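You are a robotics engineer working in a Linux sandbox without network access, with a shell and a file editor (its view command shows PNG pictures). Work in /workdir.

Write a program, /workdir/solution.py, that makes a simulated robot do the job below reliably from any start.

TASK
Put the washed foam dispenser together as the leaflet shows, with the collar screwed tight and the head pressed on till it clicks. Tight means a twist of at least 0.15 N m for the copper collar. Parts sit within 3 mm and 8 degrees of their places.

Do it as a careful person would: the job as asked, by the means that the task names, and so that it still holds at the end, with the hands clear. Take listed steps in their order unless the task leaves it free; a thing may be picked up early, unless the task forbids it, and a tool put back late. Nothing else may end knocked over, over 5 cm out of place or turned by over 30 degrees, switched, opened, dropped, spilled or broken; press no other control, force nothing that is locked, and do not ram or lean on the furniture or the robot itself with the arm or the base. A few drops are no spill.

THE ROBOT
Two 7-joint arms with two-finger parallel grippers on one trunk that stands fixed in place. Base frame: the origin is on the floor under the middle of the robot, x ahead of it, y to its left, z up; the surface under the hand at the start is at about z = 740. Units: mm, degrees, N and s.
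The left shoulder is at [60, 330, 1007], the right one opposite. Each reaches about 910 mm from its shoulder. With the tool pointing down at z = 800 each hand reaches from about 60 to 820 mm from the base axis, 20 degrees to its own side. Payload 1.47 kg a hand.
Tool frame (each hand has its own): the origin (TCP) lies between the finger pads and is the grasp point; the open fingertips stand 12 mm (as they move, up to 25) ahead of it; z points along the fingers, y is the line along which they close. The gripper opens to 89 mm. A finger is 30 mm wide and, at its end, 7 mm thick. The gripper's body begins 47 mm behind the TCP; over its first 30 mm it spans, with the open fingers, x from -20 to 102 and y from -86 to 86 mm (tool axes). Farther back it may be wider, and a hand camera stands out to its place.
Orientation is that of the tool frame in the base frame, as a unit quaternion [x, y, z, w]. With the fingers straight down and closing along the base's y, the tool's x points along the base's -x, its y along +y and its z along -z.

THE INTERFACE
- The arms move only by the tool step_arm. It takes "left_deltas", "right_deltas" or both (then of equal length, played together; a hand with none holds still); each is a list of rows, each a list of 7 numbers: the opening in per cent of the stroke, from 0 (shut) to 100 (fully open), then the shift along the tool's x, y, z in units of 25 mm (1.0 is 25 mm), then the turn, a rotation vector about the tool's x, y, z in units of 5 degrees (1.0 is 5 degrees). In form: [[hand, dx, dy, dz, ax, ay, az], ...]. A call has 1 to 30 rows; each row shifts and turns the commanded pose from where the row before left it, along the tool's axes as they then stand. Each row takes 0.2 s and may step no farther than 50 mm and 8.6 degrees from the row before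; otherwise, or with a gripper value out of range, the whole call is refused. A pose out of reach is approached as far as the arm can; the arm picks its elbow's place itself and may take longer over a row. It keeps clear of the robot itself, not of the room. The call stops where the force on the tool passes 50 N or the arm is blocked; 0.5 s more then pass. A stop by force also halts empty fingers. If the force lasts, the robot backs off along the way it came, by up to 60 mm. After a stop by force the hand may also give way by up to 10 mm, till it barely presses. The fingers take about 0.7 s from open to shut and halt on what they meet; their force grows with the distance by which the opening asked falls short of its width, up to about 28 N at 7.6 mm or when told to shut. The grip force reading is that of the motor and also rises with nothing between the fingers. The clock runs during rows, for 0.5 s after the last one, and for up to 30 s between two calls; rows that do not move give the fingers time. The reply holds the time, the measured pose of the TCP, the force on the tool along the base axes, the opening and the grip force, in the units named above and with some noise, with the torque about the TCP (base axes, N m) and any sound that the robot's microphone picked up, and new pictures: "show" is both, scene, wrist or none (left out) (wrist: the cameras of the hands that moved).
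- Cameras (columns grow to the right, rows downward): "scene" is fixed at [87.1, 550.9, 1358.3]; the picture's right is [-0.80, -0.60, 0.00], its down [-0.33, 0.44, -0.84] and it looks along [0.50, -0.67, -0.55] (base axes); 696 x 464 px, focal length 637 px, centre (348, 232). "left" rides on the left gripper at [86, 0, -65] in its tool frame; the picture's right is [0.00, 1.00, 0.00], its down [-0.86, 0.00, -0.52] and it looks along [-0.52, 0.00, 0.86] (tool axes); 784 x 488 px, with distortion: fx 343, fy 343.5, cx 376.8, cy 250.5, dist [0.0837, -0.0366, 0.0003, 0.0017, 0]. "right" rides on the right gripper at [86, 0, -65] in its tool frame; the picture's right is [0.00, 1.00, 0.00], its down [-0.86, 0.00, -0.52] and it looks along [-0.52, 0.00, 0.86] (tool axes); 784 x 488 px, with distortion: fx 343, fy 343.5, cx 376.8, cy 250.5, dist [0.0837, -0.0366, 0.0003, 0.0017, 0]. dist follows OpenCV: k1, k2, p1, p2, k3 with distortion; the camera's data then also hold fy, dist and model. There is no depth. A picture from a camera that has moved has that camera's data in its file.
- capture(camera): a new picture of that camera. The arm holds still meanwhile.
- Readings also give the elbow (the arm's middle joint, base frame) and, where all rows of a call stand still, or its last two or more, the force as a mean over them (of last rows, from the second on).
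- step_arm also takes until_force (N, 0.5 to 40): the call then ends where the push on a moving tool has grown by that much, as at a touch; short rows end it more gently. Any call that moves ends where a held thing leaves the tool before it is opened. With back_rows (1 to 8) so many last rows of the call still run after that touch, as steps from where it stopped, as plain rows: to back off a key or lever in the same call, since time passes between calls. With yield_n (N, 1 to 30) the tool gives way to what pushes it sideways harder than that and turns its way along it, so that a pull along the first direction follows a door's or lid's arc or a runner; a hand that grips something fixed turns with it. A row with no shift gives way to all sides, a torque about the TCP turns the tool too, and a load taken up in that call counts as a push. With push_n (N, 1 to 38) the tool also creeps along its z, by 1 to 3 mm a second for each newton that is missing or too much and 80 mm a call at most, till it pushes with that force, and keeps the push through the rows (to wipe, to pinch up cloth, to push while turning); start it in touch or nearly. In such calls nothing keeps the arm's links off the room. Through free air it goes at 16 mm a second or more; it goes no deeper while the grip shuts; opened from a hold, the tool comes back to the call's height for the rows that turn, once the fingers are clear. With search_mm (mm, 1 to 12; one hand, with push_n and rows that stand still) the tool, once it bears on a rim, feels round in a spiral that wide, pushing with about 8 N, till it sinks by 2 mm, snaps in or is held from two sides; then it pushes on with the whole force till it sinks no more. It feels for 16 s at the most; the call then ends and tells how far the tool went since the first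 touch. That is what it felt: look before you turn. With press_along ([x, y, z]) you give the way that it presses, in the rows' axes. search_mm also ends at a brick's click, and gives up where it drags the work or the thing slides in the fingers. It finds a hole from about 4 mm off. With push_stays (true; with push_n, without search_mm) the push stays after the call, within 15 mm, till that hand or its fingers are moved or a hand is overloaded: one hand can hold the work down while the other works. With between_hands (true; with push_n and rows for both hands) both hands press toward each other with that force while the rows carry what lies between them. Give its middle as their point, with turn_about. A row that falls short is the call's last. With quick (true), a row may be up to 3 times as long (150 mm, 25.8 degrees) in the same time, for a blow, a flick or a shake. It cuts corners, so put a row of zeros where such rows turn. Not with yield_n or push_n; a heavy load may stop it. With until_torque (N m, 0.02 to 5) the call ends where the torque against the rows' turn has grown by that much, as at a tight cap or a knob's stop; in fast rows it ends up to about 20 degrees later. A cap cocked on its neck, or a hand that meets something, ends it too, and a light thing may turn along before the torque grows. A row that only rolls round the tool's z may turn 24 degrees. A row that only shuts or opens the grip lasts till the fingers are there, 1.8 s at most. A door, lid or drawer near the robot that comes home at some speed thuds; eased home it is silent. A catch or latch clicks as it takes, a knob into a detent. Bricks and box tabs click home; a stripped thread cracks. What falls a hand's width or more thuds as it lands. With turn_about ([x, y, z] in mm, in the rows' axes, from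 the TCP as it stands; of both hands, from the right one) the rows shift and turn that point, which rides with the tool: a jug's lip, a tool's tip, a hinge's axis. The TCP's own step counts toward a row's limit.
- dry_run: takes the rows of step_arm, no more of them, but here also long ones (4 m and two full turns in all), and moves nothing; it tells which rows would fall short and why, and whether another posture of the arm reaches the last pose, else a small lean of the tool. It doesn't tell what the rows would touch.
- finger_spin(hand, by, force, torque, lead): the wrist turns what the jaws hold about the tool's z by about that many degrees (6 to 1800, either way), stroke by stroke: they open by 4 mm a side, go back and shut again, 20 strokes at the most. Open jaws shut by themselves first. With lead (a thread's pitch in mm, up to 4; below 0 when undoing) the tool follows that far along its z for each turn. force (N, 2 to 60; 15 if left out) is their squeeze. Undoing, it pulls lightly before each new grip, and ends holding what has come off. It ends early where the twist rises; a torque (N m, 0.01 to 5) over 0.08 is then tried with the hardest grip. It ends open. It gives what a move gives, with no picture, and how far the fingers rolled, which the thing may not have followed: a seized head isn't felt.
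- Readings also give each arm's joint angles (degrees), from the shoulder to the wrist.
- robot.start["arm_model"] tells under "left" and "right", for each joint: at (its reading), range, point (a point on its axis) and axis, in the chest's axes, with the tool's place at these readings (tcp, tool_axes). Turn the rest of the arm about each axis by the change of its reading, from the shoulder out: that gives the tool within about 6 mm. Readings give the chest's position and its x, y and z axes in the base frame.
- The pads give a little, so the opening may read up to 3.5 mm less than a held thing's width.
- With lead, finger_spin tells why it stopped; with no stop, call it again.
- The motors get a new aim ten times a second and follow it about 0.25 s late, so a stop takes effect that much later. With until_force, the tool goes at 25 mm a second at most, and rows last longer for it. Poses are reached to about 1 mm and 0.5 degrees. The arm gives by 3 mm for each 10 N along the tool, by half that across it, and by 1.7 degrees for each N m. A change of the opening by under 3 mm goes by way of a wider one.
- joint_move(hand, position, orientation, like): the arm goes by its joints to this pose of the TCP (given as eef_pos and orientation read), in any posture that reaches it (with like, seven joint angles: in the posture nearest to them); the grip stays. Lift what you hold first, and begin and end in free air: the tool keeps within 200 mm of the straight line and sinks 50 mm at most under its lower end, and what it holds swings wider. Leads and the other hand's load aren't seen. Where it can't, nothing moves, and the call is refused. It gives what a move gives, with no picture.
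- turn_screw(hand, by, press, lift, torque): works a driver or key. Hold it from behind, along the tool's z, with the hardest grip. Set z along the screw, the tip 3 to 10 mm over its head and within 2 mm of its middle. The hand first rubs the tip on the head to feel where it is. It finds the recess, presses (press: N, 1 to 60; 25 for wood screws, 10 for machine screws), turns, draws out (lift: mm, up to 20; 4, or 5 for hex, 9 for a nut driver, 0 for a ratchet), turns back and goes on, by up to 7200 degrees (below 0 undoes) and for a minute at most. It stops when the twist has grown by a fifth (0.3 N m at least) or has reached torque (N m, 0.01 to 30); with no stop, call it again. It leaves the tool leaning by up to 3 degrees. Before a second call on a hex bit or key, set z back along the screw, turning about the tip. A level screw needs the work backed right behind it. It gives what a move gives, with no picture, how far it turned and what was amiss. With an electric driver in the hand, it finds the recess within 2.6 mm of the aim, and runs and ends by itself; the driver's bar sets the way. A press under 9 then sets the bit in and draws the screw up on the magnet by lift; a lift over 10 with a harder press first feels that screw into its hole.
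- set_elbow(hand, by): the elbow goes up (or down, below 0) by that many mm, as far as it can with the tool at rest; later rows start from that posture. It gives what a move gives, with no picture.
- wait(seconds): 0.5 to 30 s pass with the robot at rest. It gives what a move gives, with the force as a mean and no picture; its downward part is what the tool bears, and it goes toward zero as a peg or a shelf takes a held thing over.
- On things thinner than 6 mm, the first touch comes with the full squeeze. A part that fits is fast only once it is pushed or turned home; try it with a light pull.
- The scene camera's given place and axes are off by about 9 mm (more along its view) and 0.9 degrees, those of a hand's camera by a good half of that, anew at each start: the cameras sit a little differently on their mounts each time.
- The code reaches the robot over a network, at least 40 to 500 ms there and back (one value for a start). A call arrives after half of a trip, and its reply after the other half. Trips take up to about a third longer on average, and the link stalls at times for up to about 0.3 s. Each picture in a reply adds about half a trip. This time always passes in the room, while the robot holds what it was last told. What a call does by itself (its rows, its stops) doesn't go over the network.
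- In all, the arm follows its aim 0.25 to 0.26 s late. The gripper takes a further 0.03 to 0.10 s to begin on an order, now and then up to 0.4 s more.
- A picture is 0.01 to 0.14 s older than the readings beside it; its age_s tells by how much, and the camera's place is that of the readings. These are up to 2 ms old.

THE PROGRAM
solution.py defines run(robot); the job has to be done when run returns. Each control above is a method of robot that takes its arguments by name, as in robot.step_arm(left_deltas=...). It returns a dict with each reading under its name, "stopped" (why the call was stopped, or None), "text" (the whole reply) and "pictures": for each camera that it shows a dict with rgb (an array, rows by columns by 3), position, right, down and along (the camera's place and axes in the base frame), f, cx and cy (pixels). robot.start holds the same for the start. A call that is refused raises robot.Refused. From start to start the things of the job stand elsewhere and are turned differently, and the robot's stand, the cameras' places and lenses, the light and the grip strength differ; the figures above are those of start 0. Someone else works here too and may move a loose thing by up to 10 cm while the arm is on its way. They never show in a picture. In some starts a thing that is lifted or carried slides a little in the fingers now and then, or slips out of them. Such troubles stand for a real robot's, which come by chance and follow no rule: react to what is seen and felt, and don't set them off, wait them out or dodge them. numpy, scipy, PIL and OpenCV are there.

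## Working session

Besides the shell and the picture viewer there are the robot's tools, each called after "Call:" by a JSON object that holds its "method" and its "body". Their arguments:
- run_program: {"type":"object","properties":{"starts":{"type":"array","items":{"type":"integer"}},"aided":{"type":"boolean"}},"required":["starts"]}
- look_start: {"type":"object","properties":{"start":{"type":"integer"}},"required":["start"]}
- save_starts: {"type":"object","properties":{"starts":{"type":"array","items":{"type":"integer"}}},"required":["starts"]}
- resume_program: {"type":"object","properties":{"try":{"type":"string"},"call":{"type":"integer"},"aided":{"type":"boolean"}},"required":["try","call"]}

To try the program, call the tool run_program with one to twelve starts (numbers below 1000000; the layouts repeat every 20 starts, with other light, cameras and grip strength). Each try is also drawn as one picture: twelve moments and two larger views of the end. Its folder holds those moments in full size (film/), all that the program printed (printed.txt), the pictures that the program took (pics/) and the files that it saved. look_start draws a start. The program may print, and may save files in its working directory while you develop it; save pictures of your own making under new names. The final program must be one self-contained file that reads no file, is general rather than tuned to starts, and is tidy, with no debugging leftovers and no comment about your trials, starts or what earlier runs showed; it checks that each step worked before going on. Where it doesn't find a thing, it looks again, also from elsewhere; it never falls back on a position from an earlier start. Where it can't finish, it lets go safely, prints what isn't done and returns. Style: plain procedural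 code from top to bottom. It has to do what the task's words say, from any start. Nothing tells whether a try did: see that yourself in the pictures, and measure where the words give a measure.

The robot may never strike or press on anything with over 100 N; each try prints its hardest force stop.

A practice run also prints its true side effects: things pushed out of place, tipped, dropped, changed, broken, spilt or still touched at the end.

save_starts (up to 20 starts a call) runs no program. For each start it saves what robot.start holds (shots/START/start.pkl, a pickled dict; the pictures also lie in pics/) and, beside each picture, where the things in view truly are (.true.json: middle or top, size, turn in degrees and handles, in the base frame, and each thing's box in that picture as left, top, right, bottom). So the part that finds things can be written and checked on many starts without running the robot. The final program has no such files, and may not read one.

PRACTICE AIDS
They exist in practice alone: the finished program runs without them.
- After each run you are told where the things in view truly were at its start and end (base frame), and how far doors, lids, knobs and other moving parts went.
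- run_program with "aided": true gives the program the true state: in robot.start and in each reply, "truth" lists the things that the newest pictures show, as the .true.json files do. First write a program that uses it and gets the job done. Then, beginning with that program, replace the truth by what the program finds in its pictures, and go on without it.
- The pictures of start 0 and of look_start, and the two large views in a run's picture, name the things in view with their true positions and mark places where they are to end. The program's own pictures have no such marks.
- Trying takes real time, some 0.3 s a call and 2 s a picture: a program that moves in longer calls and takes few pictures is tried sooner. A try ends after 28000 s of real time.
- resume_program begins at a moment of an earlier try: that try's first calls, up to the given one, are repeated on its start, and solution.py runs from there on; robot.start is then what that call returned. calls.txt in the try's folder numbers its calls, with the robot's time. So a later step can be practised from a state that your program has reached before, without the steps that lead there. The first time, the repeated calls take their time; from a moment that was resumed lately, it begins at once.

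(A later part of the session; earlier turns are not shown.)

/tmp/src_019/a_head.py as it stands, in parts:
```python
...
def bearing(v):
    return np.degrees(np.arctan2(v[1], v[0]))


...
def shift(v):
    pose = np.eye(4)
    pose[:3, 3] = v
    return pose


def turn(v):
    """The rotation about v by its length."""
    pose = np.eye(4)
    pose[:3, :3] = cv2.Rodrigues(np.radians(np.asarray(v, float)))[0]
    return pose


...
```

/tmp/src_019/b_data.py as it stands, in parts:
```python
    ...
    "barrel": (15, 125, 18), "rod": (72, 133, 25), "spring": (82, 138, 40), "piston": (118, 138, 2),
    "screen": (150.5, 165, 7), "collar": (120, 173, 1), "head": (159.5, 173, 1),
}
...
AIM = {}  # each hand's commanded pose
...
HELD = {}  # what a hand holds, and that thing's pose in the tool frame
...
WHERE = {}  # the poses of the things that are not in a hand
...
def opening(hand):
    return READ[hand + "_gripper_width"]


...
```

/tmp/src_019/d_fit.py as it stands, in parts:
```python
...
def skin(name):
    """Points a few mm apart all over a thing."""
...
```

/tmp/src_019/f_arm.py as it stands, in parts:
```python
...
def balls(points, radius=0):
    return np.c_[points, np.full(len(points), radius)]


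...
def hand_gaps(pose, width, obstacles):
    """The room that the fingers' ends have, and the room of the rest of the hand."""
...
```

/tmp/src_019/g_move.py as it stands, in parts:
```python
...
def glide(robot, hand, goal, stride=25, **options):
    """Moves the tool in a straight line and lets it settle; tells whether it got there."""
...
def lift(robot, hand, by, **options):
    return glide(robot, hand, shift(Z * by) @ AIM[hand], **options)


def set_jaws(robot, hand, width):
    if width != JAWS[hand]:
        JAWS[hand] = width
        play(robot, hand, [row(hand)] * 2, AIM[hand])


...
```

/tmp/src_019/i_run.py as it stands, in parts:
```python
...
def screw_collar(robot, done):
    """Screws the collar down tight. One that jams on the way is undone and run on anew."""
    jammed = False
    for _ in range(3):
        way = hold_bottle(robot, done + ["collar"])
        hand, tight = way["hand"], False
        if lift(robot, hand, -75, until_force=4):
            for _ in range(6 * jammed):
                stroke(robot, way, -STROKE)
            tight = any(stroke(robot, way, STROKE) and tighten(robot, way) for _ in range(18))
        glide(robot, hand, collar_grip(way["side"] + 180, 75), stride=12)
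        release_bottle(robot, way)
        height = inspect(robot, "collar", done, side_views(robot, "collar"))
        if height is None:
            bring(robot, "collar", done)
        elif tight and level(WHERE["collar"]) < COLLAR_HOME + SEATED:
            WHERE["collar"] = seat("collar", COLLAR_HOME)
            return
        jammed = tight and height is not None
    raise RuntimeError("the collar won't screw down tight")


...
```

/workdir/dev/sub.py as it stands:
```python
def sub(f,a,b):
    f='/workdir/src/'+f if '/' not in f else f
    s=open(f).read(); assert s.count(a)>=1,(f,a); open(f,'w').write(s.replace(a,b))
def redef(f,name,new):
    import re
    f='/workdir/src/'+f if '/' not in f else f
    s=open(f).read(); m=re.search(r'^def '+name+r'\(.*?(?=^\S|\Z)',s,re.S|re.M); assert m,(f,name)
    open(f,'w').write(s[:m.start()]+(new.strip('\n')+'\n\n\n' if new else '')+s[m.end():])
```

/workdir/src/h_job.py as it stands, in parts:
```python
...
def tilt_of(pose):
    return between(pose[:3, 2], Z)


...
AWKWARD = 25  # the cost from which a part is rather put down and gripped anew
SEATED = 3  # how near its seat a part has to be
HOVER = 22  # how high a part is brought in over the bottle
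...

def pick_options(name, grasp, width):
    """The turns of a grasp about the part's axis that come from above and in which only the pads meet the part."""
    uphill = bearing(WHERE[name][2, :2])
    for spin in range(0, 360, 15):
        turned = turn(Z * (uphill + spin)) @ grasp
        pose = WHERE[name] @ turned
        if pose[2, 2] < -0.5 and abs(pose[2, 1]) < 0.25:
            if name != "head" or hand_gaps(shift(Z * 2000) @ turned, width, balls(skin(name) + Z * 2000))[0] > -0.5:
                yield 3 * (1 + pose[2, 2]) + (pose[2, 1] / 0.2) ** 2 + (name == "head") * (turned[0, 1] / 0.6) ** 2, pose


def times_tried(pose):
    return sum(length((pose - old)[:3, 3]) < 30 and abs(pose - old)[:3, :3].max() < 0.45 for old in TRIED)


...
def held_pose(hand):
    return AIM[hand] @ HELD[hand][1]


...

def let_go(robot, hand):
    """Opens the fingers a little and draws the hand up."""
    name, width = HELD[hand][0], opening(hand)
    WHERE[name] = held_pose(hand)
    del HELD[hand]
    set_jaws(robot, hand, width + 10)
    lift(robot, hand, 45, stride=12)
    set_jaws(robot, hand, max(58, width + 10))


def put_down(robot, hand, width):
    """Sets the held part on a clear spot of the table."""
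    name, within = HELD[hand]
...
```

```bash
cd /workdir && cat src/f_arm.py src/g_move.py
```

```text
# ------------------------------------------------------------------ the arms' reach and room

UPPER, UPPER_SET, FORE, FORE_SET, WRIST_SET, WRIST_TO_TOOL = 293, 52.5, 342.5, 77.5, 76, 247
# The joints' ranges; the wrist is only ever bent one way, which keeps it over the tool.
LIMITS = np.array([[-175, -116, -175, -3, -175, 8, -175], [175, 118, 175, 181, 175, 178, 175]])


def shoulder(hand):
    return np.array([60, 330 * SIDE[hand], 1007.0])


def mirror(hand):
    return np.array([-SIDE[hand], 1] * 3 + [-SIDE[hand]])


def joints_now(hand):
    return np.array(READ[hand + "_joint angles"], float)


def pointing(place, yaw, pitch=0):
    """A tool pose with the camera's side toward yaw; the fingers point down, or lean that way by pitch."""
    return shift(place) @ turn(Z * yaw) @ turn(-Y * pitch) @ turn(X * 180)


def parked(hand):
    return pointing((240, 520 * SIDE[hand], 1060), 60 * SIDE[hand])


def skeleton(hand, joints):
    """The tool's pose at these joint angles, and the arm as balls (middle and radius)."""
    q = joints * mirror(hand)
    elbow = shift(shoulder(hand)) @ turn(Z * q[0]) @ turn(Y * q[1]) @ turn(Z * q[2]) @ shift([UPPER_SET, 0, UPPER])
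    wrist = elbow @ turn(Y * q[3]) @ shift([-FORE_SET, 0, FORE])
    flange = wrist @ turn(Z * q[4]) @ turn(Y * q[5]) @ shift([-WRIST_SET, 0, 0])
    middles = np.r_[np.linspace(shoulder(hand), elbow[:3, 3], 4), apply(wrist, grid([0], [0], range(-300, 1, 60))),
                    apply(flange, [[0, 0, 0]])]
    return flange @ shift(Z * WRIST_TO_TOOL) @ turn(Z * (q[6] + 180)), np.c_[middles, [60] * 9 + [72, 55]]


def posture(hand, pose, near=None):
    """The most comfortable joint angles for a tool pose, and their cost (infinite out of reach)."""
    roll = np.tile(np.radians(np.arange(-174.0, 175)), 2)
    branch = np.repeat([1, -1], len(roll) // 2)
    out = np.outer(np.cos(roll), pose[:3, 0]) - np.outer(np.sin(roll), pose[:3, 1])
    hinge = np.cross(out, pose[:3, 2])
    span = pose[:3, 3] - WRIST_TO_TOOL * pose[:3, 2] - WRIST_SET * out - shoulder(hand)
    far, ahead = length(span), unit(span)
    up = unit(Z - ahead * ahead[:, 2:])
    across = np.cross(up, ahead)
    a, b = np.hypot(UPPER, UPPER_SET), np.hypot(FORE, FORE_SET)
    with np.errstate(invalid="ignore", divide="ignore"):
        rise = np.arccos((a * a + far * far - b * b) / (2 * a * far)) + np.arctan2(UPPER_SET, UPPER)
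        dip = np.arccos((b * b + far * far - a * a) / (2 * b * far)) + np.arctan2(FORE_SET, FORE)
        c, s = dot(hinge, up), dot(hinge, across)
        swivel = np.arctan2(s, c) + branch * np.arccos(dot(hinge, ahead) / np.tan(dip) / np.hypot(c, s))
    bend = up * np.c_[np.cos(swivel)] + across * np.c_[np.sin(swivel)]
    upper = ahead * np.c_[np.cos(rise)] + bend * np.c_[np.sin(rise)]
    fore = ahead * np.c_[np.cos(dip)] - bend * np.c_[np.sin(dip)]
    knee, pivot = np.cross(bend, ahead), unit(np.cross(Z, upper))
    pivot *= np.c_[np.sign(dot(pivot, knee))]

    def angle(u, v, axis):
        return np.arctan2(dot(np.cross(u, v), axis), dot(u, v))

    q = mirror(hand) * np.degrees(np.c_[angle(Y, pivot, Z), angle(Z, upper, pivot), angle(pivot, knee, upper), rise + dip,
                                        angle(knee, hinge, fore), angle(fore, pose[:3, 2], hinge), roll])
    room = np.minimum(q - LIMITS[0], LIMITS[1] - q).min(1)
    cost = ((wrap(np.degrees(swivel)) / 25) ** 2 + short(room, 30, 10) + short(-far, -610, 15)
            + (q[:, 4] / 120) ** 2 + (q[:, 2] / 60) ** 2)
    cost[~np.isfinite(cost) | (room < 5) | (far > 640)] = np.inf
    best = np.argmin(cost if near is None else cost + np.nansum(((q - near) / 30) ** 2, axis=1))
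    return q[best], cost[best]


def short(value, wanted, scale):
    """A cost for falling short of a wanted value."""
    return (np.maximum(0, wanted - value) / scale) ** 2


def balls(points, radius=0):
    return np.c_[points, np.full(len(points), radius)]


def things(*left_out):
    """The things in the room as small balls."""
    return balls(np.concatenate([np.zeros((1, 3))] + [apply(pose, skin(name)) for name, pose in WHERE.items()
                                                      if name not in left_out]))


def arm_at(hand, pose, width, joints):
    """An arm with its column, hand and load as balls."""
    points = [grid(*(np.linspace(a, b, int((b - a) / 14) + 2) for a, b in box.T)) for box in hand_boxes(width)]
    if hand in HELD:
        points.append(apply(HELD[hand][1], skin(HELD[hand][0])))
    column = balls(shoulder(hand) - grid([0], [0], (0, 90, 180)), 125)
    return np.r_[balls(apply(pose, np.concatenate(points))), skeleton(hand, joints)[1], column]


def arm_now(hand):
    return arm_at(hand, tool(hand), opening(hand), joints_now(hand))


def arm_parked(hand):
    return arm_at(hand, parked(hand), WIDE, posture(hand, parked(hand))[0])


def hand_gaps(pose, width, obstacles):
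    """The room that the fingers' ends have, and the room of the rest of the hand."""
    boxes, local = hand_boxes(width), apply(inverse(pose), obstacles[:, :3])
    close = np.all(abs(local - (39, 0, -112)) < obstacles[:, 3:] + (130, 125, 180), axis=1)
    centres, halves = boxes.mean(1), np.ptp(boxes, axis=1) / 2
    outside = abs(local[close, None] - centres) - halves
    gaps = (length(np.maximum(outside, 0)) + np.minimum(outside.max(2), 0) - obstacles[close, 3:]).min(0, initial=40)
    gaps = np.minimum(gaps, apply(pose, centres)[:, 2] - halves @ abs(pose[2, :3]) - TABLE)
    return gaps[:4].min(), gaps[4:].min()


def ball_gap(own, obstacles):
    close = obstacles[np.all((obstacles > own.min(0) - 190) & (obstacles < own.max(0) + 190), axis=1)]
    gaps = (cdist(own[:, :3], close[:, :3]) - close[:, 3]).min(1, initial=200)
    return (np.minimum(gaps, own[:, 2] - TABLE) - own[:, 3]).min()


def crowding(hand, pose, width, joints, obstacles):
    """A cost for coming close to obstacles; infinite where something would touch."""
    ends, rest = hand_gaps(pose, width, obstacles)
    arm = ball_gap(skeleton(hand, joints)[1], obstacles)
    if ends < 0.5 or rest < 3 or arm < 5:
        return np.inf
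    return short(ends, 5, 3) + short(rest, 22, 9) + short(arm, 50, 20)


def easiest(hand, options, width, obstacles, retreat=None):
    """Of several (cost, tool pose) options the one with the least cost in all: (cost, pose, joints).

    The hand must also be free to shift from there by retreat.
    """
    rated = [(cost + effort, pose, joints) for cost, pose in options for joints, effort in [posture(hand, pose)]]
    best = (np.inf, None, None)
    for cost, pose, joints in sorted(rated, key=lambda option: option[0]):
        if cost >= best[0]:
            break
        cost += crowding(hand, pose, width, joints, obstacles)
        if retreat is not None and cost < best[0]:
            above = shift(retreat) @ pose
            raised, effort = posture(hand, above, joints)
            smooth = effort < np.inf and abs(raised - joints).max() < 45
            cost += (effort + crowding(hand, above, width, raised, obstacles)) / 3 if smooth else np.inf
        if cost < best[0]:
            best = (cost, pose, joints)
    return best


def room_at(hand, joints, obstacles):
    """The least room that the arm, its hand and its load have in a posture."""
    pose, arm = skeleton(hand, joints)
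    if hand in HELD:
        arm = np.r_[arm, balls(apply(pose @ HELD[hand][1], skin(HELD[hand][0])[::9]))]
    return min(*hand_gaps(pose, opening(hand), obstacles), ball_gap(arm, obstacles))


def path_clear(hand, start, end, obstacles, enough, caution):
    """Whether there is enough room between two postures, and caution mm more for each degree away from both."""
    for joints in np.linspace(start, end, int(abs(end - start).max() / 4) + 4)[1:-1]:
        extra = caution * min(abs(joints - start).max(), abs(joints - end).max(), 45)
        if room_at(hand, joints, obstacles + (0, 0, 0, extra)) < enough:
            return False
    return True


def swings_wide(hand, start, end):
    """Whether the tool leaves the straight line by much between two stops (pose and joints)."""
    line = np.linspace(start[0][:3, 3], end[0][:3, 3])
    places = np.array([skeleton(hand, joints)[0][:3, 3] for joints in np.linspace(start[1], end[1], 12)])
    return cdist(places, line).min(1).max() > 150 or places[:, 2].min() < line[:, 2].min() - 30


def route(hand, goal, joints, barred):
    """Stops (pose and joints) on a clear way to a goal; barred holds pairs of places not to move between.

    A load is kept over the table where that can be done.
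    """
    obstacles = np.r_[things(), arm_now(OTHER[hand])]
    stops = [(tool(hand), joints_now(hand)), (goal, joints), (parked(hand), posture(hand, parked(hand))[0])]
    for pose, near in stops[:2]:
        home, away = (unit(v[:3, 3] * (1, 1, 0)) for v in (parked(hand) - pose, pose - tool(OTHER[hand])))
        for step in (Z * 70, Z * 150 + home * 40, -90 * pose[:3, 2], home * 130 + Z * 40, away * 110 + Z * 40,
                     away * 200 + Z * 110, home * 250 + Z * 110, Z * 90 - X * 120):
            moved, cost = posture(hand, shift(step) @ pose, near)
            if cost < np.inf:
                stops.append((shift(step) @ pose, moved))
    places, postures = np.array([pose[:3, 3] for pose, _ in stops]), np.array([angles for _, angles in stops])
    own_room = min(room_at(hand, end, obstacles) for end in postures[:2])
    for wanted, caution in ((22, 1), (15, 0.5), (8, 0.2), (3, 0)):
        enough = min(wanted, own_room - 1)
        times, cleared = 1 + cdist(postures, postures, "chebyshev") / 80 + cdist(places, places) / 200, set()
        times[:, places[:, 0] < 300] += 5 * (hand in HELD)
        for a, b in barred:
            times[np.ix_(length(places - a) < 15, length(places - b) < 15)] = 0
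        while True:
            before = shortest_path(times, return_predecessors=True, indices=0)[1]
            way = [1]
            while way[0] > 0:
                way.insert(0, before[way[0]])
            if way[0] < 0:
                break
            for a, b in set(zip(way, way[1:])) - cleared:
                if not path_clear(hand, postures[a], postures[b], obstacles, enough, caution):
                    times[a, b] = 0
                    break
                cleared.add((a, b))
            else:
                return [stops[stop] for stop in way]
    return []


# ------------------------------------------------------------------ moving and looking


def row(hand, step=np.eye(4)):
    spin = Rotation.from_matrix(step[:3, :3]).as_rotvec(degrees=True)
    return [float(value) for value in (np.clip(100 * JAWS[hand] / WIDE, 0, 100), *step[:3, 3] / 25, *spin / 5)]


def reached(hand, pose):
    off = tool(hand) - pose
    return length(off[:3, 3]) < 5 and abs(off[:3, :3]).max() < 0.05


def play(robot, hand, rows, goal, **options):
    """Runs rows that are to end at goal; tells whether they did."""
    READ.update(robot.step_arm(**{hand + "_deltas": rows}, **options))
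    HEARD.extend(line for line in READ["text"].splitlines() if line.startswith("heard"))
    arrived = not READ["stopped"] and reached(hand, goal)
    AIM[hand] = goal if arrived else tool(hand)
    return arrived


def glide(robot, hand, goal, stride=25, **options):
    """Moves the tool in a straight line and lets it settle; tells whether it got there."""
    start = AIM[hand]
    way = (goal - start)[:3, 3]
    spin = Rotation.from_matrix(start[:3, :3].T @ goal[:3, :3]).as_rotvec(degrees=True)
    count = min(28, int(max(length(way) / stride, length(spin) / 7)) + 1)
    poses = [shift(way * share) @ start @ turn(spin * share) for share in np.linspace(0, 1, count + 1)]
    rows = [row(hand, inverse(a) @ b) for a, b in zip(poses, poses[1:])]
    if play(robot, hand, rows + [row(hand)] * 2, goal, **options):
        return True
    if "on the row's line" in READ["text"]:
        share = np.clip(dot((tool(hand) - start)[:3, 3], way) / max(dot(way, way), 1e-6), 0, 1)
        AIM[hand] = shift(way * share) @ start @ turn(spin * share)
    return False


def lift(robot, hand, by, **options):
    return glide(robot, hand, shift(Z * by) @ AIM[hand], **options)


def set_jaws(robot, hand, width):
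    if width != JAWS[hand]:
        JAWS[hand] = width
        play(robot, hand, [row(hand)] * 2, AIM[hand])


def swing_to(robot, hand, pose, joints):
    """Moves an arm by its joints; tells whether it got there."""
    with contextlib.suppress(robot.Refused):
        READ.update(robot.joint_move(hand=hand, position=pose[:3, 3].tolist(), like=joints.tolist(),
                                     orientation=Rotation.from_matrix(pose[:3, :3]).as_quat().tolist()))
    AIM[hand] = pose if reached(hand, pose) else tool(hand)
    return reached(hand, pose)


def swing_between(robot, hand, start, end, refusals=2):
    """Moves an arm between two stops, in halves where it would swing wide or is refused; tells whether it got there."""
    if not swings_wide(hand, start, end):
        if swing_to(robot, hand, *end):
            return True
        refusals -= 1
    halfway = (start[1] + end[1]) / 2
    stops = (start, (skeleton(hand, halfway)[0], halfway), end)
    return (refusals >= 0 and reached(hand, start[0])
            and all(swing_between(robot, hand, *half, refusals) for half in itertools.pairwise(stops)))


def try_travel(robot, hand, goal, near=None):
    """Takes a hand through free air to a pose, in the posture nearest to the given one; tells whether it got there."""
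    (joints, cost), barred = posture(hand, goal, near), []
    while not np.allclose(goal, AIM[hand], atol=0.01):
        stops = cost < np.inf and len(barred) < 4 and route(hand, goal, joints, barred)
        if not stops:
            return False
        for start, end in itertools.pairwise(stops):
            if not swing_between(robot, hand, start, end):
                barred.append((start[0][:3, 3], end[0][:3, 3]))
                break
    return True


def travel(robot, hand, goal, near=None):
    if not try_travel(robot, hand, goal, near):
        raise RuntimeError(f"the {hand} arm has no clear way")


def park(robot, hand):
    """Takes a hand out to its side; where the other one is in its way, that one goes first."""
    if not try_travel(robot, hand, parked(hand)):
        for side in (OTHER[hand], hand):
            travel(robot, side, parked(side))


def look(robot, hand):
    LAST_VIEW[hand] = make_view(hand, robot.capture(camera=hand)["pictures"][hand])
    return LAST_VIEW[hand]


def look_at(robot, hand, points, name, seen=(), elevation=35, distance=200, keep_off=()):
    """Takes a picture of some points of a thing, from a side that the pictures seen so far don't cover."""
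    centre, old = points.mean(0), LAST_VIEW[hand]
    lens = inverse(old["hands"][hand][0]) @ old["given"]
    options = []
    for side, up, far, roll in itertools.product(range(0, 360, 20), (-12, 0, 15), (0, 50, 120), (0, 90, 180, 270)):
        eye = shift(centre) @ turn(Z * side) @ turn(Y * (90 - elevation - up)) @ shift(Z * (distance + far))
        pose = eye @ turn(X * 180) @ turn(Z * roll) @ inverse(lens)
        if pose[2, 2] < -0.3:
            trial = dict(old, given=pose @ lens, held={},
                         hands={OTHER[hand]: (tool(OTHER[hand]), opening(OTHER[hand]))})
            apart = min([abs(wrap(side - bearing(view["given"][:3, 3] - centre))) for view in seen], default=90)
            cost = 12 * (1 - visible(trial, points, others(name)).mean()) + short(min(apart, 190 - apart), 70, 22)
            if "leaflet" in WHERE:
                backdrop = points + 6 * (points - eye[:3, 3])
                cost += 1.5 * covered(eye[:3, 3], backdrop, "leaflet", WHERE["leaflet"]).mean()
            options.append((cost + far / 50 + abs(up) / 25 + length((pose - tool(hand))[:3, 3]) / 400, pose))
    obstacles = np.vstack([things(), arm_now(OTHER[hand]), *keep_off])
    for margin in (12, 12, 12, 3):
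        _, pose, joints = easiest(hand, options, WIDE, obstacles + (0, 0, 0, margin))
        options = [option for option in options if option[1] is not pose]
        if pose is not None and try_travel(robot, hand, pose, joints):
            set_jaws(robot, hand, WIDE)
            return look(robot, hand)
    raise RuntimeError(f"the {hand} camera can't get a view of the {name}")


def survey(robot, aside=0):
    """Pictures of the whole table by the free hands, each from four places."""
    views = []
    for hand in [hand for hand in HANDS if hand not in HELD]:
        park(robot, OTHER[hand])
        for x, y, yaw, pitch in ((450, 30, -80, 10), (470, 150, 0, 20), (450, 230, 80, 5), (350, 250, 135, -5)):
            if try_travel(robot, hand, pointing((x - abs(aside) / 2, (y + aside) * SIDE[hand], 1040), yaw * SIDE[hand], pitch)):
                set_jaws(robot, hand, WIDE)
                views.append(look(robot, hand))
    return views
```

```bash
cd /workdir && cat dev/debug.py dev/sub.py dev/story.py dev/ends.py dev/lg.sh; ls runs | tail -15
```

```text
# ================= dev only
import time, pickle, traceback, sys
np.set_printoptions(suppress=True, legacy='1.25', precision=1, linewidth=200)
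_N = {'stoneware dispenser':'bottle','pump barrel':'barrel','valve rod':'rod','pump spring':'spring','pump piston':'piston','foam screen':'screen','copper collar':'collar','foamer head':'head','small silicone mat':'mat','foam dispenser leaflet':'leaflet'}
_T, _LOG, _C = {}, [], [0]
class _Spy:
    def __init__(s, robot): s.r = robot; s.start = robot.start; s.Refused = robot.Refused
    def __getattr__(s, k):
        def call(**kw):
            try: r = getattr(s.r, k)(**kw)
            except s.Refused as e: print('REFUSED', k, np.array(kw.get('position', 0)), str(e)[:250]); raise
            _C[0] += 1
            h = kw.get('hand') or kw.get('camera') or ('left' if 'left_deltas' in kw else 'right')
            ch = ''
            for t in r.get('truth') or []:
                n = _N.get(t['name'], t['name']); v = (*[int(c) for c in t['centre']], t['tilt'], int(t['yaw']) if n in ('collar', 'bottle', 'head') or t['tilt'] > 45 else '')
                if _T.get(n) != v: ch += ' %s%s' % (n, str(v).replace(' ', '').replace(",''", ''))
                _T[n] = v
            f = sys._getframe(1); st = []
            while f and len(st) < 2: st += [x for x in [f.f_code.co_name] if x not in ('play', 'g', 'swing_to', '<genexpr>', 'try_travel', 'travel', 'glide')]; f = f.f_back
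            if k == 'capture':
                _LOG.append((_C[0], h, dict(READ={a: b for a, b in READ.items() if a not in ('pictures', 'truth')}, WHERE=dict(WHERE), HELD=dict(HELD), MOUNT=dict(MOUNT), AIM=dict(AIM), JAWS=dict(JAWS), T=dict(_T), pos=r['pictures'][h]['position'])))
                print('  #%d pic %s' % (_C[0], h[0]), ch)
            else:
                ex = [l.replace('the force on the tool changed by as much as was asked', 'FORCE').split('; the commanded')[0][:170] for l in r['text'].split('\n') if l and not l.startswith(('left_', 'right_', 'time_s', 'chest', 'left joints', 'right joints'))]
                print('  #%d t%.0f %s %s' % (_C[0], r['time_s'], '<'.join(x for x in st if x not in ('play', 'g', 'swing_to', '<genexpr>', 'try_travel')), h[0]), np.array(r[h+'_eef_pos']), 'F', np.array(r[h+'_ft_force']), 'T', r['left_torque'][2], r['right_torque'][2], 'w', r[h+'_gripper_width'], *ex, '|' + ch if ch else '', flush=True)
            return r
        return call
def _fmt(v):
    if isinstance(v, np.ndarray) and v.shape == (4, 4): return '<%s z%s>' % (v[:3, 3], (v[:3, 2]*57.3))
    if isinstance(v, dict): return '' if 'rgb' in v else '{' + ' '.join('%s:%s' % (a, _fmt(b)) for a, b in v.items() if 'joints' not in a) + '}'
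    if isinstance(v, (tuple, list)): return '(' + ' '.join(_fmt(x) for x in v).strip() + ')'
    if isinstance(v, (float, np.floating)): return '%.2f' % v
    return '' if isinstance(v, _Spy) else str(v)
def _wrap(name, after=None):
    f = globals()[name]
    def g(*a, **k):
        r = f(*a, **k); print(name.upper(), _fmt([x for x in a if not isinstance(x, (dict, list))]), '->', _fmt(r), after(*a) if after else '', flush=True); return r
    globals()[name] = g
for _n in ('find', 'plan', 'slid', 'pick_up', 'insert', 'plan_screwing', 'on_bottle', 'follow_bottle', 'lower', 'coil_seen', 'tighten', 'press_head'): _wrap(_n)
_wrap('measure_held', lambda h, *a: _fmt(HELD[h][1]) + ' at ' + _fmt(held_pose(h)))
_run = run
def run(robot):
    out = sys.stdout; sys.stdout = open('debug.txt', 'w')
    try: _run(_Spy(robot))
    except Exception: print(traceback.format_exc())
    _LOG.append((-1, 'left', dict(READ={a: b for a, b in READ.items() if a not in ('pictures', 'truth')}, WHERE=dict(WHERE), HELD=dict(HELD), MOUNT=dict(MOUNT), AIM=dict(AIM), JAWS=dict(JAWS), T=dict(_T))))
    sys.stdout.close(); sys.stdout = out
    pickle.dump(_LOG, open('log.pkl', 'wb'))
    print(open('debug.txt').read().strip().split('\n')[-1][:200]); print('END', READ['time_s'], 'cpu', round(time.process_time()), 'MB', __import__('resource').getrusage(0).ru_maxrss // 1024)
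def sub(f,a,b):
    f='/workdir/src/'+f if '/' not in f else f
    s=open(f).read(); assert s.count(a)>=1,(f,a); open(f,'w').write(s.replace(a,b))
def redef(f,name,new):
    import re
    f='/workdir/src/'+f if '/' not in f else f
    s=open(f).read(); m=re.search(r'^def '+name+r'\(.*?(?=^\S|\Z)',s,re.S|re.M); assert m,(f,name)
    open(f,'w').write(s[:m.start()]+(new.strip('\n')+'\n\n\n' if new else '')+s[m.end():])
# story.py runs... : one line per run with the events
import re,sys
for d in sys.argv[1:]:
    o=[]; n=0; b=None
    for l in open(d+'/debug.txt'):
        m=re.match(r'  #(\d+) (\S+) (\S+)',l)
        if m:
            n=int(m[1])
            if m[3].startswith('lower<'): o.append('s')
            if m[3].startswith('put_down') and o[-1][:4]!='down': o.append('down#%d'%n)
            if m[3].startswith('twist'): o.append(('T' if 'tighten' in m[3] else 't')+('!' if 'stopped' in l else ''))
            if 'left the tool' in l: o.append('SLIP#%d'%n)
            h=re.search(r'heard: (\w+)',l)
            if h: o.append(h[1])
            k=re.search(r'bottle\((-?\d+),(-?\d+),\d+,(\d+),(-?\d+)',l)
            if k:
                k=list(map(int,k.groups()))
                if b and (abs(k[0]-b[0])+abs(k[1]-b[1])>4 or k[2]>2 or abs((k[3]-b[3]+180)%360-180)>6): o.append('B#%d(%d,%d,t%d,y%d)'%(n,k[0]-b[0],k[1]-b[1],k[2],(k[3]-b[3]+180)%360-180))
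                b=k
        elif l.startswith('PICK_UP'): o.append('|'+l[9:11]+('' if '-> True' in l else '-MISS#%d'%n))
        elif l.startswith(('LOWER','FOLLOW','INSERT','COIL','TIGHTEN','PRESS')) and '-> False' in l: o.append('no%s#%d'%(l[:3].lower(),n))
        elif l.startswith('ON_BOTTLE'): o.append('=%s'%l.split('-> ')[1].strip()[:4]+('#%d'%n if 'None' in l else ''))
        elif l.startswith('REFUSED'): o.append('REF')
        elif l.startswith(('Done','Not done','Traceback')): o.append(l.strip()[:60] if l[0]!='D' else 'DONE')
    print(d.split('start')[1],re.sub(r'(t ){3,}',lambda m:'%dt '%(len(m[0])//2),' '.join(o)))
import pickle,sys
for d in sys.argv[1:]:
    T=pickle.load(open(d+'/log.pkl','rb'))[-1][2]['T']; b=T['bottle']
    print(d.split('start')[1],*['%s(%d,%d,%d,t%d)'%(n[:2],T[n][0]-b[0],T[n][1]-b[1],T[n][2],T[n][3]) for n in ('barrel','rod','spring','piston','screen','collar','head')])
#!/bin/sh
# lg.sh run from to : compact log lines between two call numbers
awk -v a=$2 -v b=$3 '/^  #/{n=substr($1,2)+0} n>=a && n<=b' runs/$1/debug.txt | sed 's/  */ /g; s/\[ /[/g; s/ \]/]/g' | cut -c1-${4:-230}
016_start57
016_start58
016_start59
017_start51
018_start51
019_start60
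019_start61
019_start62
019_start63
019_start64
019_start65
019_start66
019_start67
019_start69
019_start71
```

```bash
cd /workdir && python3 dev/story.py runs/019_start60; grep -n "head" runs/019_start60/debug.txt | grep -E "PLAN|PICK_UP|INSERT|ON_BOTTLE|FIND|LOWER" | cut -c1-260 | tail -30
```

```text
60 |ba =None#40 =0.61 |ro =0.76 |sp =0 |pi =-0.4 |sc =-2.2 |co =-0.6 11t t! T! T! =-7.9 |he-MISS#345 |he down#375 |he thud =None#423 thud =None#448 Not done: head (can't find the head).
26:FIND (head None) -> (<[ 604.3 -214.9  740.2] z[ 1.6  0.1 57.3]> 0.58) 
87:FIND (head <[ 604.8 -214.9  739.2] z[-0.  -0.  57.3]>) -> (<[ 604.3 -214.6  738.9] z[ 2.1 -0.7 57.3]> 0.58) 
437:PLAN (head None) -> {cost:0.05 hand:right grasp:<[-0.   0.  44.6] z[  0.   -0.  -57.3]> width:30.50 gape:48.50} 
448:PICK_UP (head False) -> False 
469:FIND (head <[ 605.1 -214.9  738.9] z[-0.   0.  57.3]>) -> (<[ 621.4 -137.7  773.9] z[  1.    0.9 -57.3]> 0.50) 
470:PLAN (head None) -> {cost:inf} 
471:PLAN (head [420.  60.   0.]) -> {cost:13.71 hand:right grasp:<[18.2 -2.9 -1.6] z[-32.5   5.1  46.9]> width:21.80 gape:39.80} 
479:PICK_UP (head False) -> True 
510:FIND (head <[411.7  74.5 752.1] z[ 28.1 -48.7  10.9]>) -> (<[379.7  66.2 750.8] z[ 13.7 -54.5  11.3]> 0.65) 
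511:PLAN (head None) -> {cost:4.72 hand:left grasp:<[ -5.5 -19.7   4.3] z[ 12.6  45.2 -32.9]> width:21.80 gape:39.80} 
521:PICK_UP (head False) -> True 
545:ON_BOTTLE (head) -> None 
568:FIND (head None) -> (<[285.5 155.3 750.2] z[-9.6 56.   7.4]> 0.16) 
574:ON_BOTTLE (head) -> None 
593:FIND (head None) -> (<[281.6 247.4 775. ] z[  3.4   3.8 -57.1]> 0.19) 
614:FIND (head None) -> (<[273.7  -4.  772.2] z[  6.    0.1 -57. ]> 0.19) 
633:FIND (head None) -> (<[294.2 431.2 754.9] z[-55.9   0.3  12.4]> 0.20) 
```

```bash
cd /workdir && python3 - <<'E'
exec(open('/workdir/dev/sub.py').read())
redef('h_job.py','let_go','''
def let_go(robot, hand):
    """Opens the fingers a little and draws the hand up; from the head first back, as a finger may be under its spout."""
    name, width = HELD[hand][0], opening(hand)
    WHERE[name] = held_pose(hand)
    del HELD[hand]
    set_jaws(robot, hand, 44 if name == "head" else width + 10)
    if name == "head":
        glide(robot, hand, AIM[hand] @ shift(-Z * 35), until_force=4)
    lift(robot, hand, 45, stride=12)
    set_jaws(robot, hand, max(58, width + 10))
''')
redef('h_job.py','pick_options','''
def pick_options(name, grasp, width):
    """The turns of a grasp about the part's axis that come from above and in which only the pads meet the part."""
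    uphill, by_neck = bearing(WHERE[name][2, :2]), name == "head" and width < 25
    for spin in range(0, 360, 15):
        turned = turn(Z * (uphill + spin)) @ grasp
        pose = WHERE[name] @ turned
        if pose[2, 2] < -0.5 and abs(pose[2, 1]) < 0.25 and not (by_neck and tilt_of(WHERE[name]) < 45):
            cost = 3 * (1 + pose[2, 2]) + (pose[2, 1] / 0.2) ** 2
            if name != "head":
                yield cost, pose
            elif hand_gaps(shift(Z * 2000) @ turned, width, balls(skin(name) + Z * 2000))[0] > -0.5:
                yield cost + (turned[int(by_neck), 1] / 0.6) ** 2, pose
''')
sub('b_data.py','"head": (159.5, 173, 1)','"head": (160.5, 173, 1)')
sub('h_job.py','SEATED = 3 ','SEATED = 4 ')
sub('i_run.py','COLLAR_HOME + SEATED','COLLAR_HOME + 3')
E
python3 dev/story.py runs/019_start69;  grep -n "head" runs/019_start69/debug.txt | grep -E "PLAN|PICK_UP|INSERT|ON_BOTTLE|FIND|LOWER|SLID" | cut -c1-260 | tail -30
```

```text
69 |ba s =0.22 |ro =0.44 |sp =0 |pi =-1.1 |sc =0.08 |co =0.32 11t t! T! T! =-9.2 |he-MISS#253 |he =1.42 nopre#299 =2.54 snap DONE
26:FIND (head None) -> (<[401.4   8.8 751.6] z[-45.8  32.8  10.3]> 0.63) 
327:PLAN (head None) -> {cost:6.59 hand:right grasp:<[-7.6 25.1 25.5] z[ 13.5 -44.9 -32.9]> width:30.50 gape:48.50} 
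331:SLID (head) -> (<[402.1   8.2 751. ] z[-45.8  32.8  10.3]> 0.63) 
337:PICK_UP (head False) -> False 
359:FIND (head <[401.8   8.5 751. ] z[-45.8  32.8  10.3]>) -> (<[395.8  11.4 753.4] z[-48.1  30.3   7. ]> 0.62) 
360:PLAN (head None) -> {cost:6.74 hand:right grasp:<[-8.8 24.7 25.5] z[ 15.8 -44.2 -32.9]> width:30.50 gape:48.50} 
363:SLID (head) -> (<[395.7  12.1 753.4] z[-48.1  30.3   7. ]> 0.57) 
368:PICK_UP (head False) -> True 
391:ON_BOTTLE (head) -> 1.42 
397:SLID (head) -> (<[509.5 381.9 899.5] z[ 0.   0.  57.3]> 0.64) 
406:ON_BOTTLE (head) -> 2.54 
```

```bash
cd /workdir && sed -n '326,337p;360,415p' runs/019_start69/debug.txt | sed 's/  */ /g; s/\[ /[/g; s/ \]/]/g' | cut -c1-200
```

```text
ON_BOTTLE (collar) -> -9.25 
PLAN (head None) -> {cost:6.59 hand:right grasp:<[-7.6 25.1 25.5] z[13.5 -44.9 -32.9]> width:30.50 gape:48.50} 
 #246 t573 swing_between<park l [239.5 519.5 1060.1] F [-1.1 -1. 0.6] T -0.04 0.0 w 88.8 
 #247 t576 swing_between<pick_up r [385.1 20.7 836.2] F [-0.1 0.3 0.1] T 0.02 -0.02 w 88.8 
 #248 pic r 
SLID (head) -> (<[402.1 8.2 751.] z[-45.8 32.8 10.3]> 0.63) 
 #249 t579 set_jaws<pick_up r [385.1 20.8 836.2] F [0.6 -0.5 0.3] T 0.01 -0.02 w 48.9 
 #250 t582 pick_up<transfer r [385.4 20.3 781.3] F [-0.3 -0.5 -1.] T 0.02 -0.01 w 48.9 
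 #251 t584 set_jaws<pick_up r [385.4 20.5 781.7] F [-0.2 0.9 1.2] T 0.04 -0.02 w 23.4 | head(376,14,754,92,59)
 #252 t585 set_jaws<pick_up r [385.3 20.2 781.5] F [0. 0. 0.1] T 0.01 0.01 w 48.6 | head(375,12,753,90,58)
 #253 t588 lift<pick_up r [386.5 20.7 842.4] F [0.9 0.1 0.2] T -0.01 0.0 w 48.6 
PICK_UP (head False) -> False 
PLAN (head None) -> {cost:6.74 hand:right grasp:<[-8.8 24.7 25.5] z[15.8 -44.2 -32.9]> width:30.50 gape:48.50} 
 #274 t630 swing_between<pick_up r [376.7 23.1 837.] F [-0.6 0. -1.1] T 0.01 -0.01 w 88.3 
 #275 pic r 
SLID (head) -> (<[395.7 12.1 753.4] z[-48.1 30.3 7.]> 0.57) 
 #276 t632 set_jaws<pick_up r [376.7 23.5 837.8] F [0.1 0.1 -0.1] T 0.02 0.01 w 48.3 
 #277 t635 pick_up<transfer r [377.4 23.6 782.9] F [0. 0. 0.3] T 0.02 0.02 w 48.3 
 #278 t637 set_jaws<pick_up r [377.4 23.7 782.2] F [0.1 -0.2 0.2] T 0.0 0.0 w 31.8 | head(374,13,753,90,55)
 #279 t639 lift<pick_up r [376.8 23.7 843.3] F [-0.7 -0.4 -1.4] T -0.02 0.0 w 31.8 | head(373,13,814,90,55)
PICK_UP (head False) -> True 
 #280 t643 swing_between<carry r [516.8 278. 1011.7] F [0.7 0.4 0.1] T 0.03 0.01 w 31.8 | head(504,305,1005,7,-11)
 #281 t644 swing_between<carry r [510.1 351.6 959.7] F [0.6 -0.4 -0.6] T -0.03 0.0 w 31.2 | head(497,379,953,7,-7)
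 #282 pic r head(498,379,955,7,-7)
 #283 t648 swing_between<look_at l [539.6 454.3 981.3] F [-0.4 0.7 0.2] T -0.02 0.01 w 88.8 | head(497,379,954,7,-7)
 #284 pic l 
FOLLOW_BOTTLE () -> True 
MEASURE_HELD (right) -> None <[3.9 -0.8 33.2] z[-46.9 0. -32.9]> at <[509.3 376.4 938.3] z[-0. 0. 57.3]>
 #285 t652 insert<transfer r [509.7 350.9 944.] F [0.6 -0.9 -0.5] T 0.0 0.0 w 31.2 | head(496,378,938,7,-7)
 #286 pic l 
 #287 pic r 
FOLLOW_BOTTLE () -> True 
MEASURE_HELD (right) -> None <[5.2 -0.5 32.3] z[-46.9 0. -32.9]> at <[508.6 375. 920.5] z[-0. 0. 57.3]>
 #288 t654 insert<transfer r [509.9 353.1 944.7] F [-0.2 -0.4 0.5] T -0.02 0.01 w 31.2 | head(497,380,938,7,-7)
 #289 t658 lift<lower r [511.1 353.2 924.9] F [-0.1 -0.1 2.9] T 0.0 -0.02 w 31.2 | screen(509,378,902,4) head(498,381,919,7,-7)
LOWER (right 30.50) -> True 
INSERT (right 30.50) -> True 
 #290 t659 set_jaws<let_go r [509.8 353.5 922.7] F [0.4 0.1 0.] T 0.01 0.0 w 41.3 | spring(508,378,840,0) piston(508,378,881,0) screen(508,378,902,3) head(497,381,919,7,-7)
 #291 t661 lift<let_go r [510.6 352.7 968.1] F [0.6 -0.1 0.8] T -0.02 0.01 w 41.3 | spring(508,378,840,1) piston(508,378,881,1) screen(508,378,902,4) head(498,382,919,9,-11)
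 #292 t663 set_jaws<let_go r [510.6 352.7 968.1] F [-0.6 -0.8 -0.1] T -0.01 0.01 w 58.7 
 #293 pic l 
 #294 pic r 
FOLLOW_BOTTLE () -> True 
ON_BOTTLE (head) -> 1.42 
 #295 t668 swing_between<swing_between r [621.6 -213.9 1094.6] F [-0.1 0.4 -0.5] T 0.02 -0.01 w 58.7 
 #296 t670 swing_between<swing_between r [239.7 -519.6 1059.9] F [0. 0.2 0.2] T -0.02 0.03 w 58.7 
 #297 t672 swing_between<press_head l [539.2 454.5 1049.8] F [0.4 0.8 0.5] T 0.0 0.0 w 88.8 
 #298 t675 swing_between<press_head l [508.2 376.3 1004.4] F [-0.1 0.2 0.1] T 0.0 -0.01 w 88.8 
 #299 pic l 
SLID (head) -> (<[509.5 381.9 899.5] z[0. 0. 57.3]> 0.64) 
PRESS_HEAD (False) -> False 
 #300 t679 swing_between<look_at l [571. 323.7 1017.2] F [0.2 0.1 0.4] T 0.0 0.04 w 88.8 
 #301 pic l 
 #302 t683 swing_between<swing_between r [525.1 -294.9 1105.1] F [0.2 -0.8 -0.3] T 0.03 -0.02 w 58.7 
 #303 t686 swing_between<swing_between r [476.4 191. 1079.4] F [0.7 -0.2 0.2] T 0.0 0.0 w 58.7 
 #304 t689 set_jaws<look_at r [475.4 192.1 1079.2] F [-0.7 -0.9 -0.2] T 0.05 0.01 w 88.9 
 #305 pic r 
FOLLOW_BOTTLE () -> True 
ON_BOTTLE (head) -> 2.54 
 #306 t695 swing_between<swing_between r [524.9 -293. 1104.9] F [-0.3 -0.9 0.8] T 0.03 -0.01 w 88.9 
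 #307 t698 swing_between<swing_between r [240.2 -519.6 1060.] F [0.3 0.2 0.1] T 0.02 0.03 w 88.9 
 #308 t701 swing_between<press_head l [508.7 377.1 1006.4] F [0.6 0.1 -0.9] T 0.02 0.01 w 88.8 
 #309 t703 set_jaws<press_head l [508.7 377.1 1006.5] F [0.3 0.3 0.4] T 0.01 -0.01 w 0.0 
 #310 t705 press_head<click_head l [507.7 376.5 966.] F [-0.3 0.1 0.] T 0.01 -0.01 w 0.0 
 #311 t709 press_head<click_head l [509.8 375.7 954.1] F [-0.8 -0.3 1.5] T 0.03 -0.01 w 0.0 heard: snap stopped in row 15 (left hand): FORCE | bottle(509,379,803,1,-31) barrel(509,379,814,1) rod(510,3
 #312 t712 press_head<click_head l [508.9 376.6 1004.5] F [0.2 -0.3 -0.5] T -0.03 0.02 w 0.0 | bottle(509,378,802,0,-30) barrel(508,377,814,0) rod(508,378,845,0) spring(508,377,840,0) piston(508,378,8
PRESS_HEAD (True) -> True 
Done: all parts are in, the collar is tight and the head has clicked.
```

```bash
cd /workdir && cat dev/lib.py
```

```text
import glob,json,pickle,os,sys,time
for _f in sorted(glob.glob('/workdir/src/*.py')): exec(compile(open(_f).read(),_f,'exec'))
MOUNT.update({h:np.eye(4) for h in HANDS})
np.set_printoptions(suppress=True,precision=2,linewidth=200)
NOM=np.eye(4); NOM[:3,:3]=np.array([[0,1,0],[-.8551,0,-.5185],[-.5185,0,.8551]]).T; NOM[:3,3]=[86,0,-65.2]
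NAMES={'stoneware dispenser':'bottle','pump barrel':'barrel','valve rod':'rod','pump spring':'spring','pump piston':'piston','foam screen':'screen','copper collar':'collar','foamer head':'head','small silicone mat':'mat','foam dispenser leaflet':'leaflet'}
def setread(h,T,w):
    READ[h+'_eef_pos']=T[:3,3]; READ[h+'_orientation']=Rotation.from_matrix(T[:3,:3]).as_quat(); READ[h+'_gripper_width']=w
def loadview(f,w=88.7):
    j=json.load(open(f.replace('.png','.json'))); j['rgb']=cv2.imread(f)[...,::-1].copy()
    h='left' if 'left' in f else 'right'
    HELD.clear()
    for k in HANDS: setread(k,shift([0,0,3000]),w)
    v=make_view(h,j); v['hands'][h]=(v['given']@inverse(NOM),w); v['file']=f
    return v
def loadrun(d):
    return [loadview(f) for f in sorted(glob.glob(d+'/pics/*.png')) if 'scene' not in f]
def survey_truth(d):
    T={}
    for r in pickle.load(open(d+'/log.pkl','rb')):
        for t in (r['truth'] if isinstance(r,dict) else r): T[NAMES.get(t['name'],t['name'])]=t
    return T
SURV=sorted(glob.glob('/workdir/runs/01[01]_*'))
def calibrated(d):
    V=loadrun(d); c='/workdir/dev/cache/'+os.path.basename(d)+'.pkl'
    if not os.path.exists(c):
        os.makedirs('/workdir/dev/cache',exist_ok=True)
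        for h in HANDS: MOUNT[h]=np.eye(4)
        P=calibrate(V[:10]); pickle.dump((dict(MOUNT),P),open(c,'wb'))
    m,P=pickle.load(open(c,'rb')); MOUNT.update(m)
    return V,P
def six(T): return np.r_[T[:3,3],np.degrees(Rotation.from_matrix(T[:3,:3]).as_rotvec())]
def H(name): return bounds(name)[:,1,2].max()
def true_pose(name,t):
    c=np.array(t['centre'],float)
    if name=='barrel' and t['tilt']>80: return shift(c)@turn(Z*(t['yaw']-90))@turn(X*90)@shift(-Z*59)
    if name=='mat': return shift([c[0],c[1],740])@turn(Z*(t['yaw']+90))
    if t['tilt']>1: return None
    T=shift([c[0],c[1],t["foot_top_z"][0]])@turn(Z*(t["yaw"]+180))
    return T@shift(-X*11) if name=='head' else T
def crop(v,name,pose,size=160,pad=1.25,draw=True,label=''):
    px=project(v,apply(pose,np.concatenate(PIECES[name]))); c=(px.min(0)+px.max(0))/2; r=max((px.max(0)-px.min(0)).max()/2*pad,14); s=size/2/r
    M=np.array([[s,0,size/2-s*c[0]],[0,s,size/2-s*c[1]]])
    im=cv2.warpAffine(v['rgb'][...,::-1],M,(size,size),flags=cv2.INTER_CUBIC)
    if draw:
        p,n=outline(name,pose,v)
        for q in (project(v,p)-c)*s+size/2:
            x,y=int(round(q[0])),int(round(q[1]))
            if 0<=x<size and 0<=y<size: im[y,x]=(255,0,255) if name in('screen','mat','barrel') else (0,255,0)
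    if label: cv2.putText(im,label,(2,11),0,.36,(0,255,255),1)
    return im
def sheet(ims,cols,f='v/a.png'):
    ims=list(ims)
    while len(ims)%cols: ims.append(ims[0]*0)
    cv2.imwrite(f,np.vstack([np.hstack(ims[i:i+cols]) for i in range(0,len(ims),cols)]))

def truth_all(d):
    """fitted poses started from the truth (cached)"""
    V,P=calibrated(d); c='/workdir/dev/cache/W_'+os.path.basename(d)+'.pkl'
    if not os.path.exists(c):
        T=survey_truth(d if '002_' not in d else '/workdir/runs/011_start20'); WHERE.clear(); W={}
        for n in PIECES:
            t=dict(T[n])
            if t['tilt']<20: t['tilt']=0
            p=true_pose(n,t)
            if p is not None: W[n]=fit(n,p,V,(2,2,3,7,7,5*(n in('head','mat'))))[0] if n in('collar','piston','head') else fit(n,p,V,(1,1,1,1,1,0))[0]
        pickle.dump(W,open(c,'wb'))
    return V,P,pickle.load(open(c,'rb'))

def loadlog(d):
    """views of a try with the program's state at each; restore(v) puts that state back"""
    L=pickle.load(open(d+'/log.pkl','rb')); fs=[f for f in sorted(glob.glob(d+'/pics/*.png')) if 'scene' not in f]; V=[]
    for f in fs:
        v=loadview(f); n=int(os.path.basename(f).split('_')[0]); v['n']=n
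        V.append(v)
    rest=[v for v in V if v['n']>0]
    for v,(c,h,s) in zip(rest,L):
        v['state']=s; v['call']=c; restore(v); v['hands']={k:(tool(k),opening(k)) for k in HANDS}; v['held']={n:AIM[k]@w for k,(n,w) in HELD.items()}
    for v in V: v.setdefault('call',0)
    return V,L
def restore(v):
    s=v.get('state',v)
    for k in ('READ','WHERE','HELD','MOUNT','AIM','JAWS'): globals()[k].clear(); globals()[k].update(s[k])
    if 'hand' in v: LAST_VIEW[v['hand']]=v

def drawhand(v,P,w,im=None):
    im=v['rgb'][...,::-1].copy() if im is None else im
    for b in hand_boxes(w):
        c=grid(*b.T)
        for i in range(8):
            for k in (1,2,4):
                if not i&k:
                    q=project(v,apply(P,np.linspace(c[i],c[i|k],8))); cv2.polylines(im,[np.int32(q*16)],False,(0,255,0),1,cv2.LINE_AA,4)
    return im

def tpose(v,n):
    """upright true pose of a part at a logged view"""
    t=v['state']['T'][n]
    if n=='bottle': return shift([t[0],t[1],740])
    T=shift([t[0],t[1],t[2]-H(n)/2])
    return T@turn(Z*(t[4]+180))@shift(-X*11) if n=='head' else T
```

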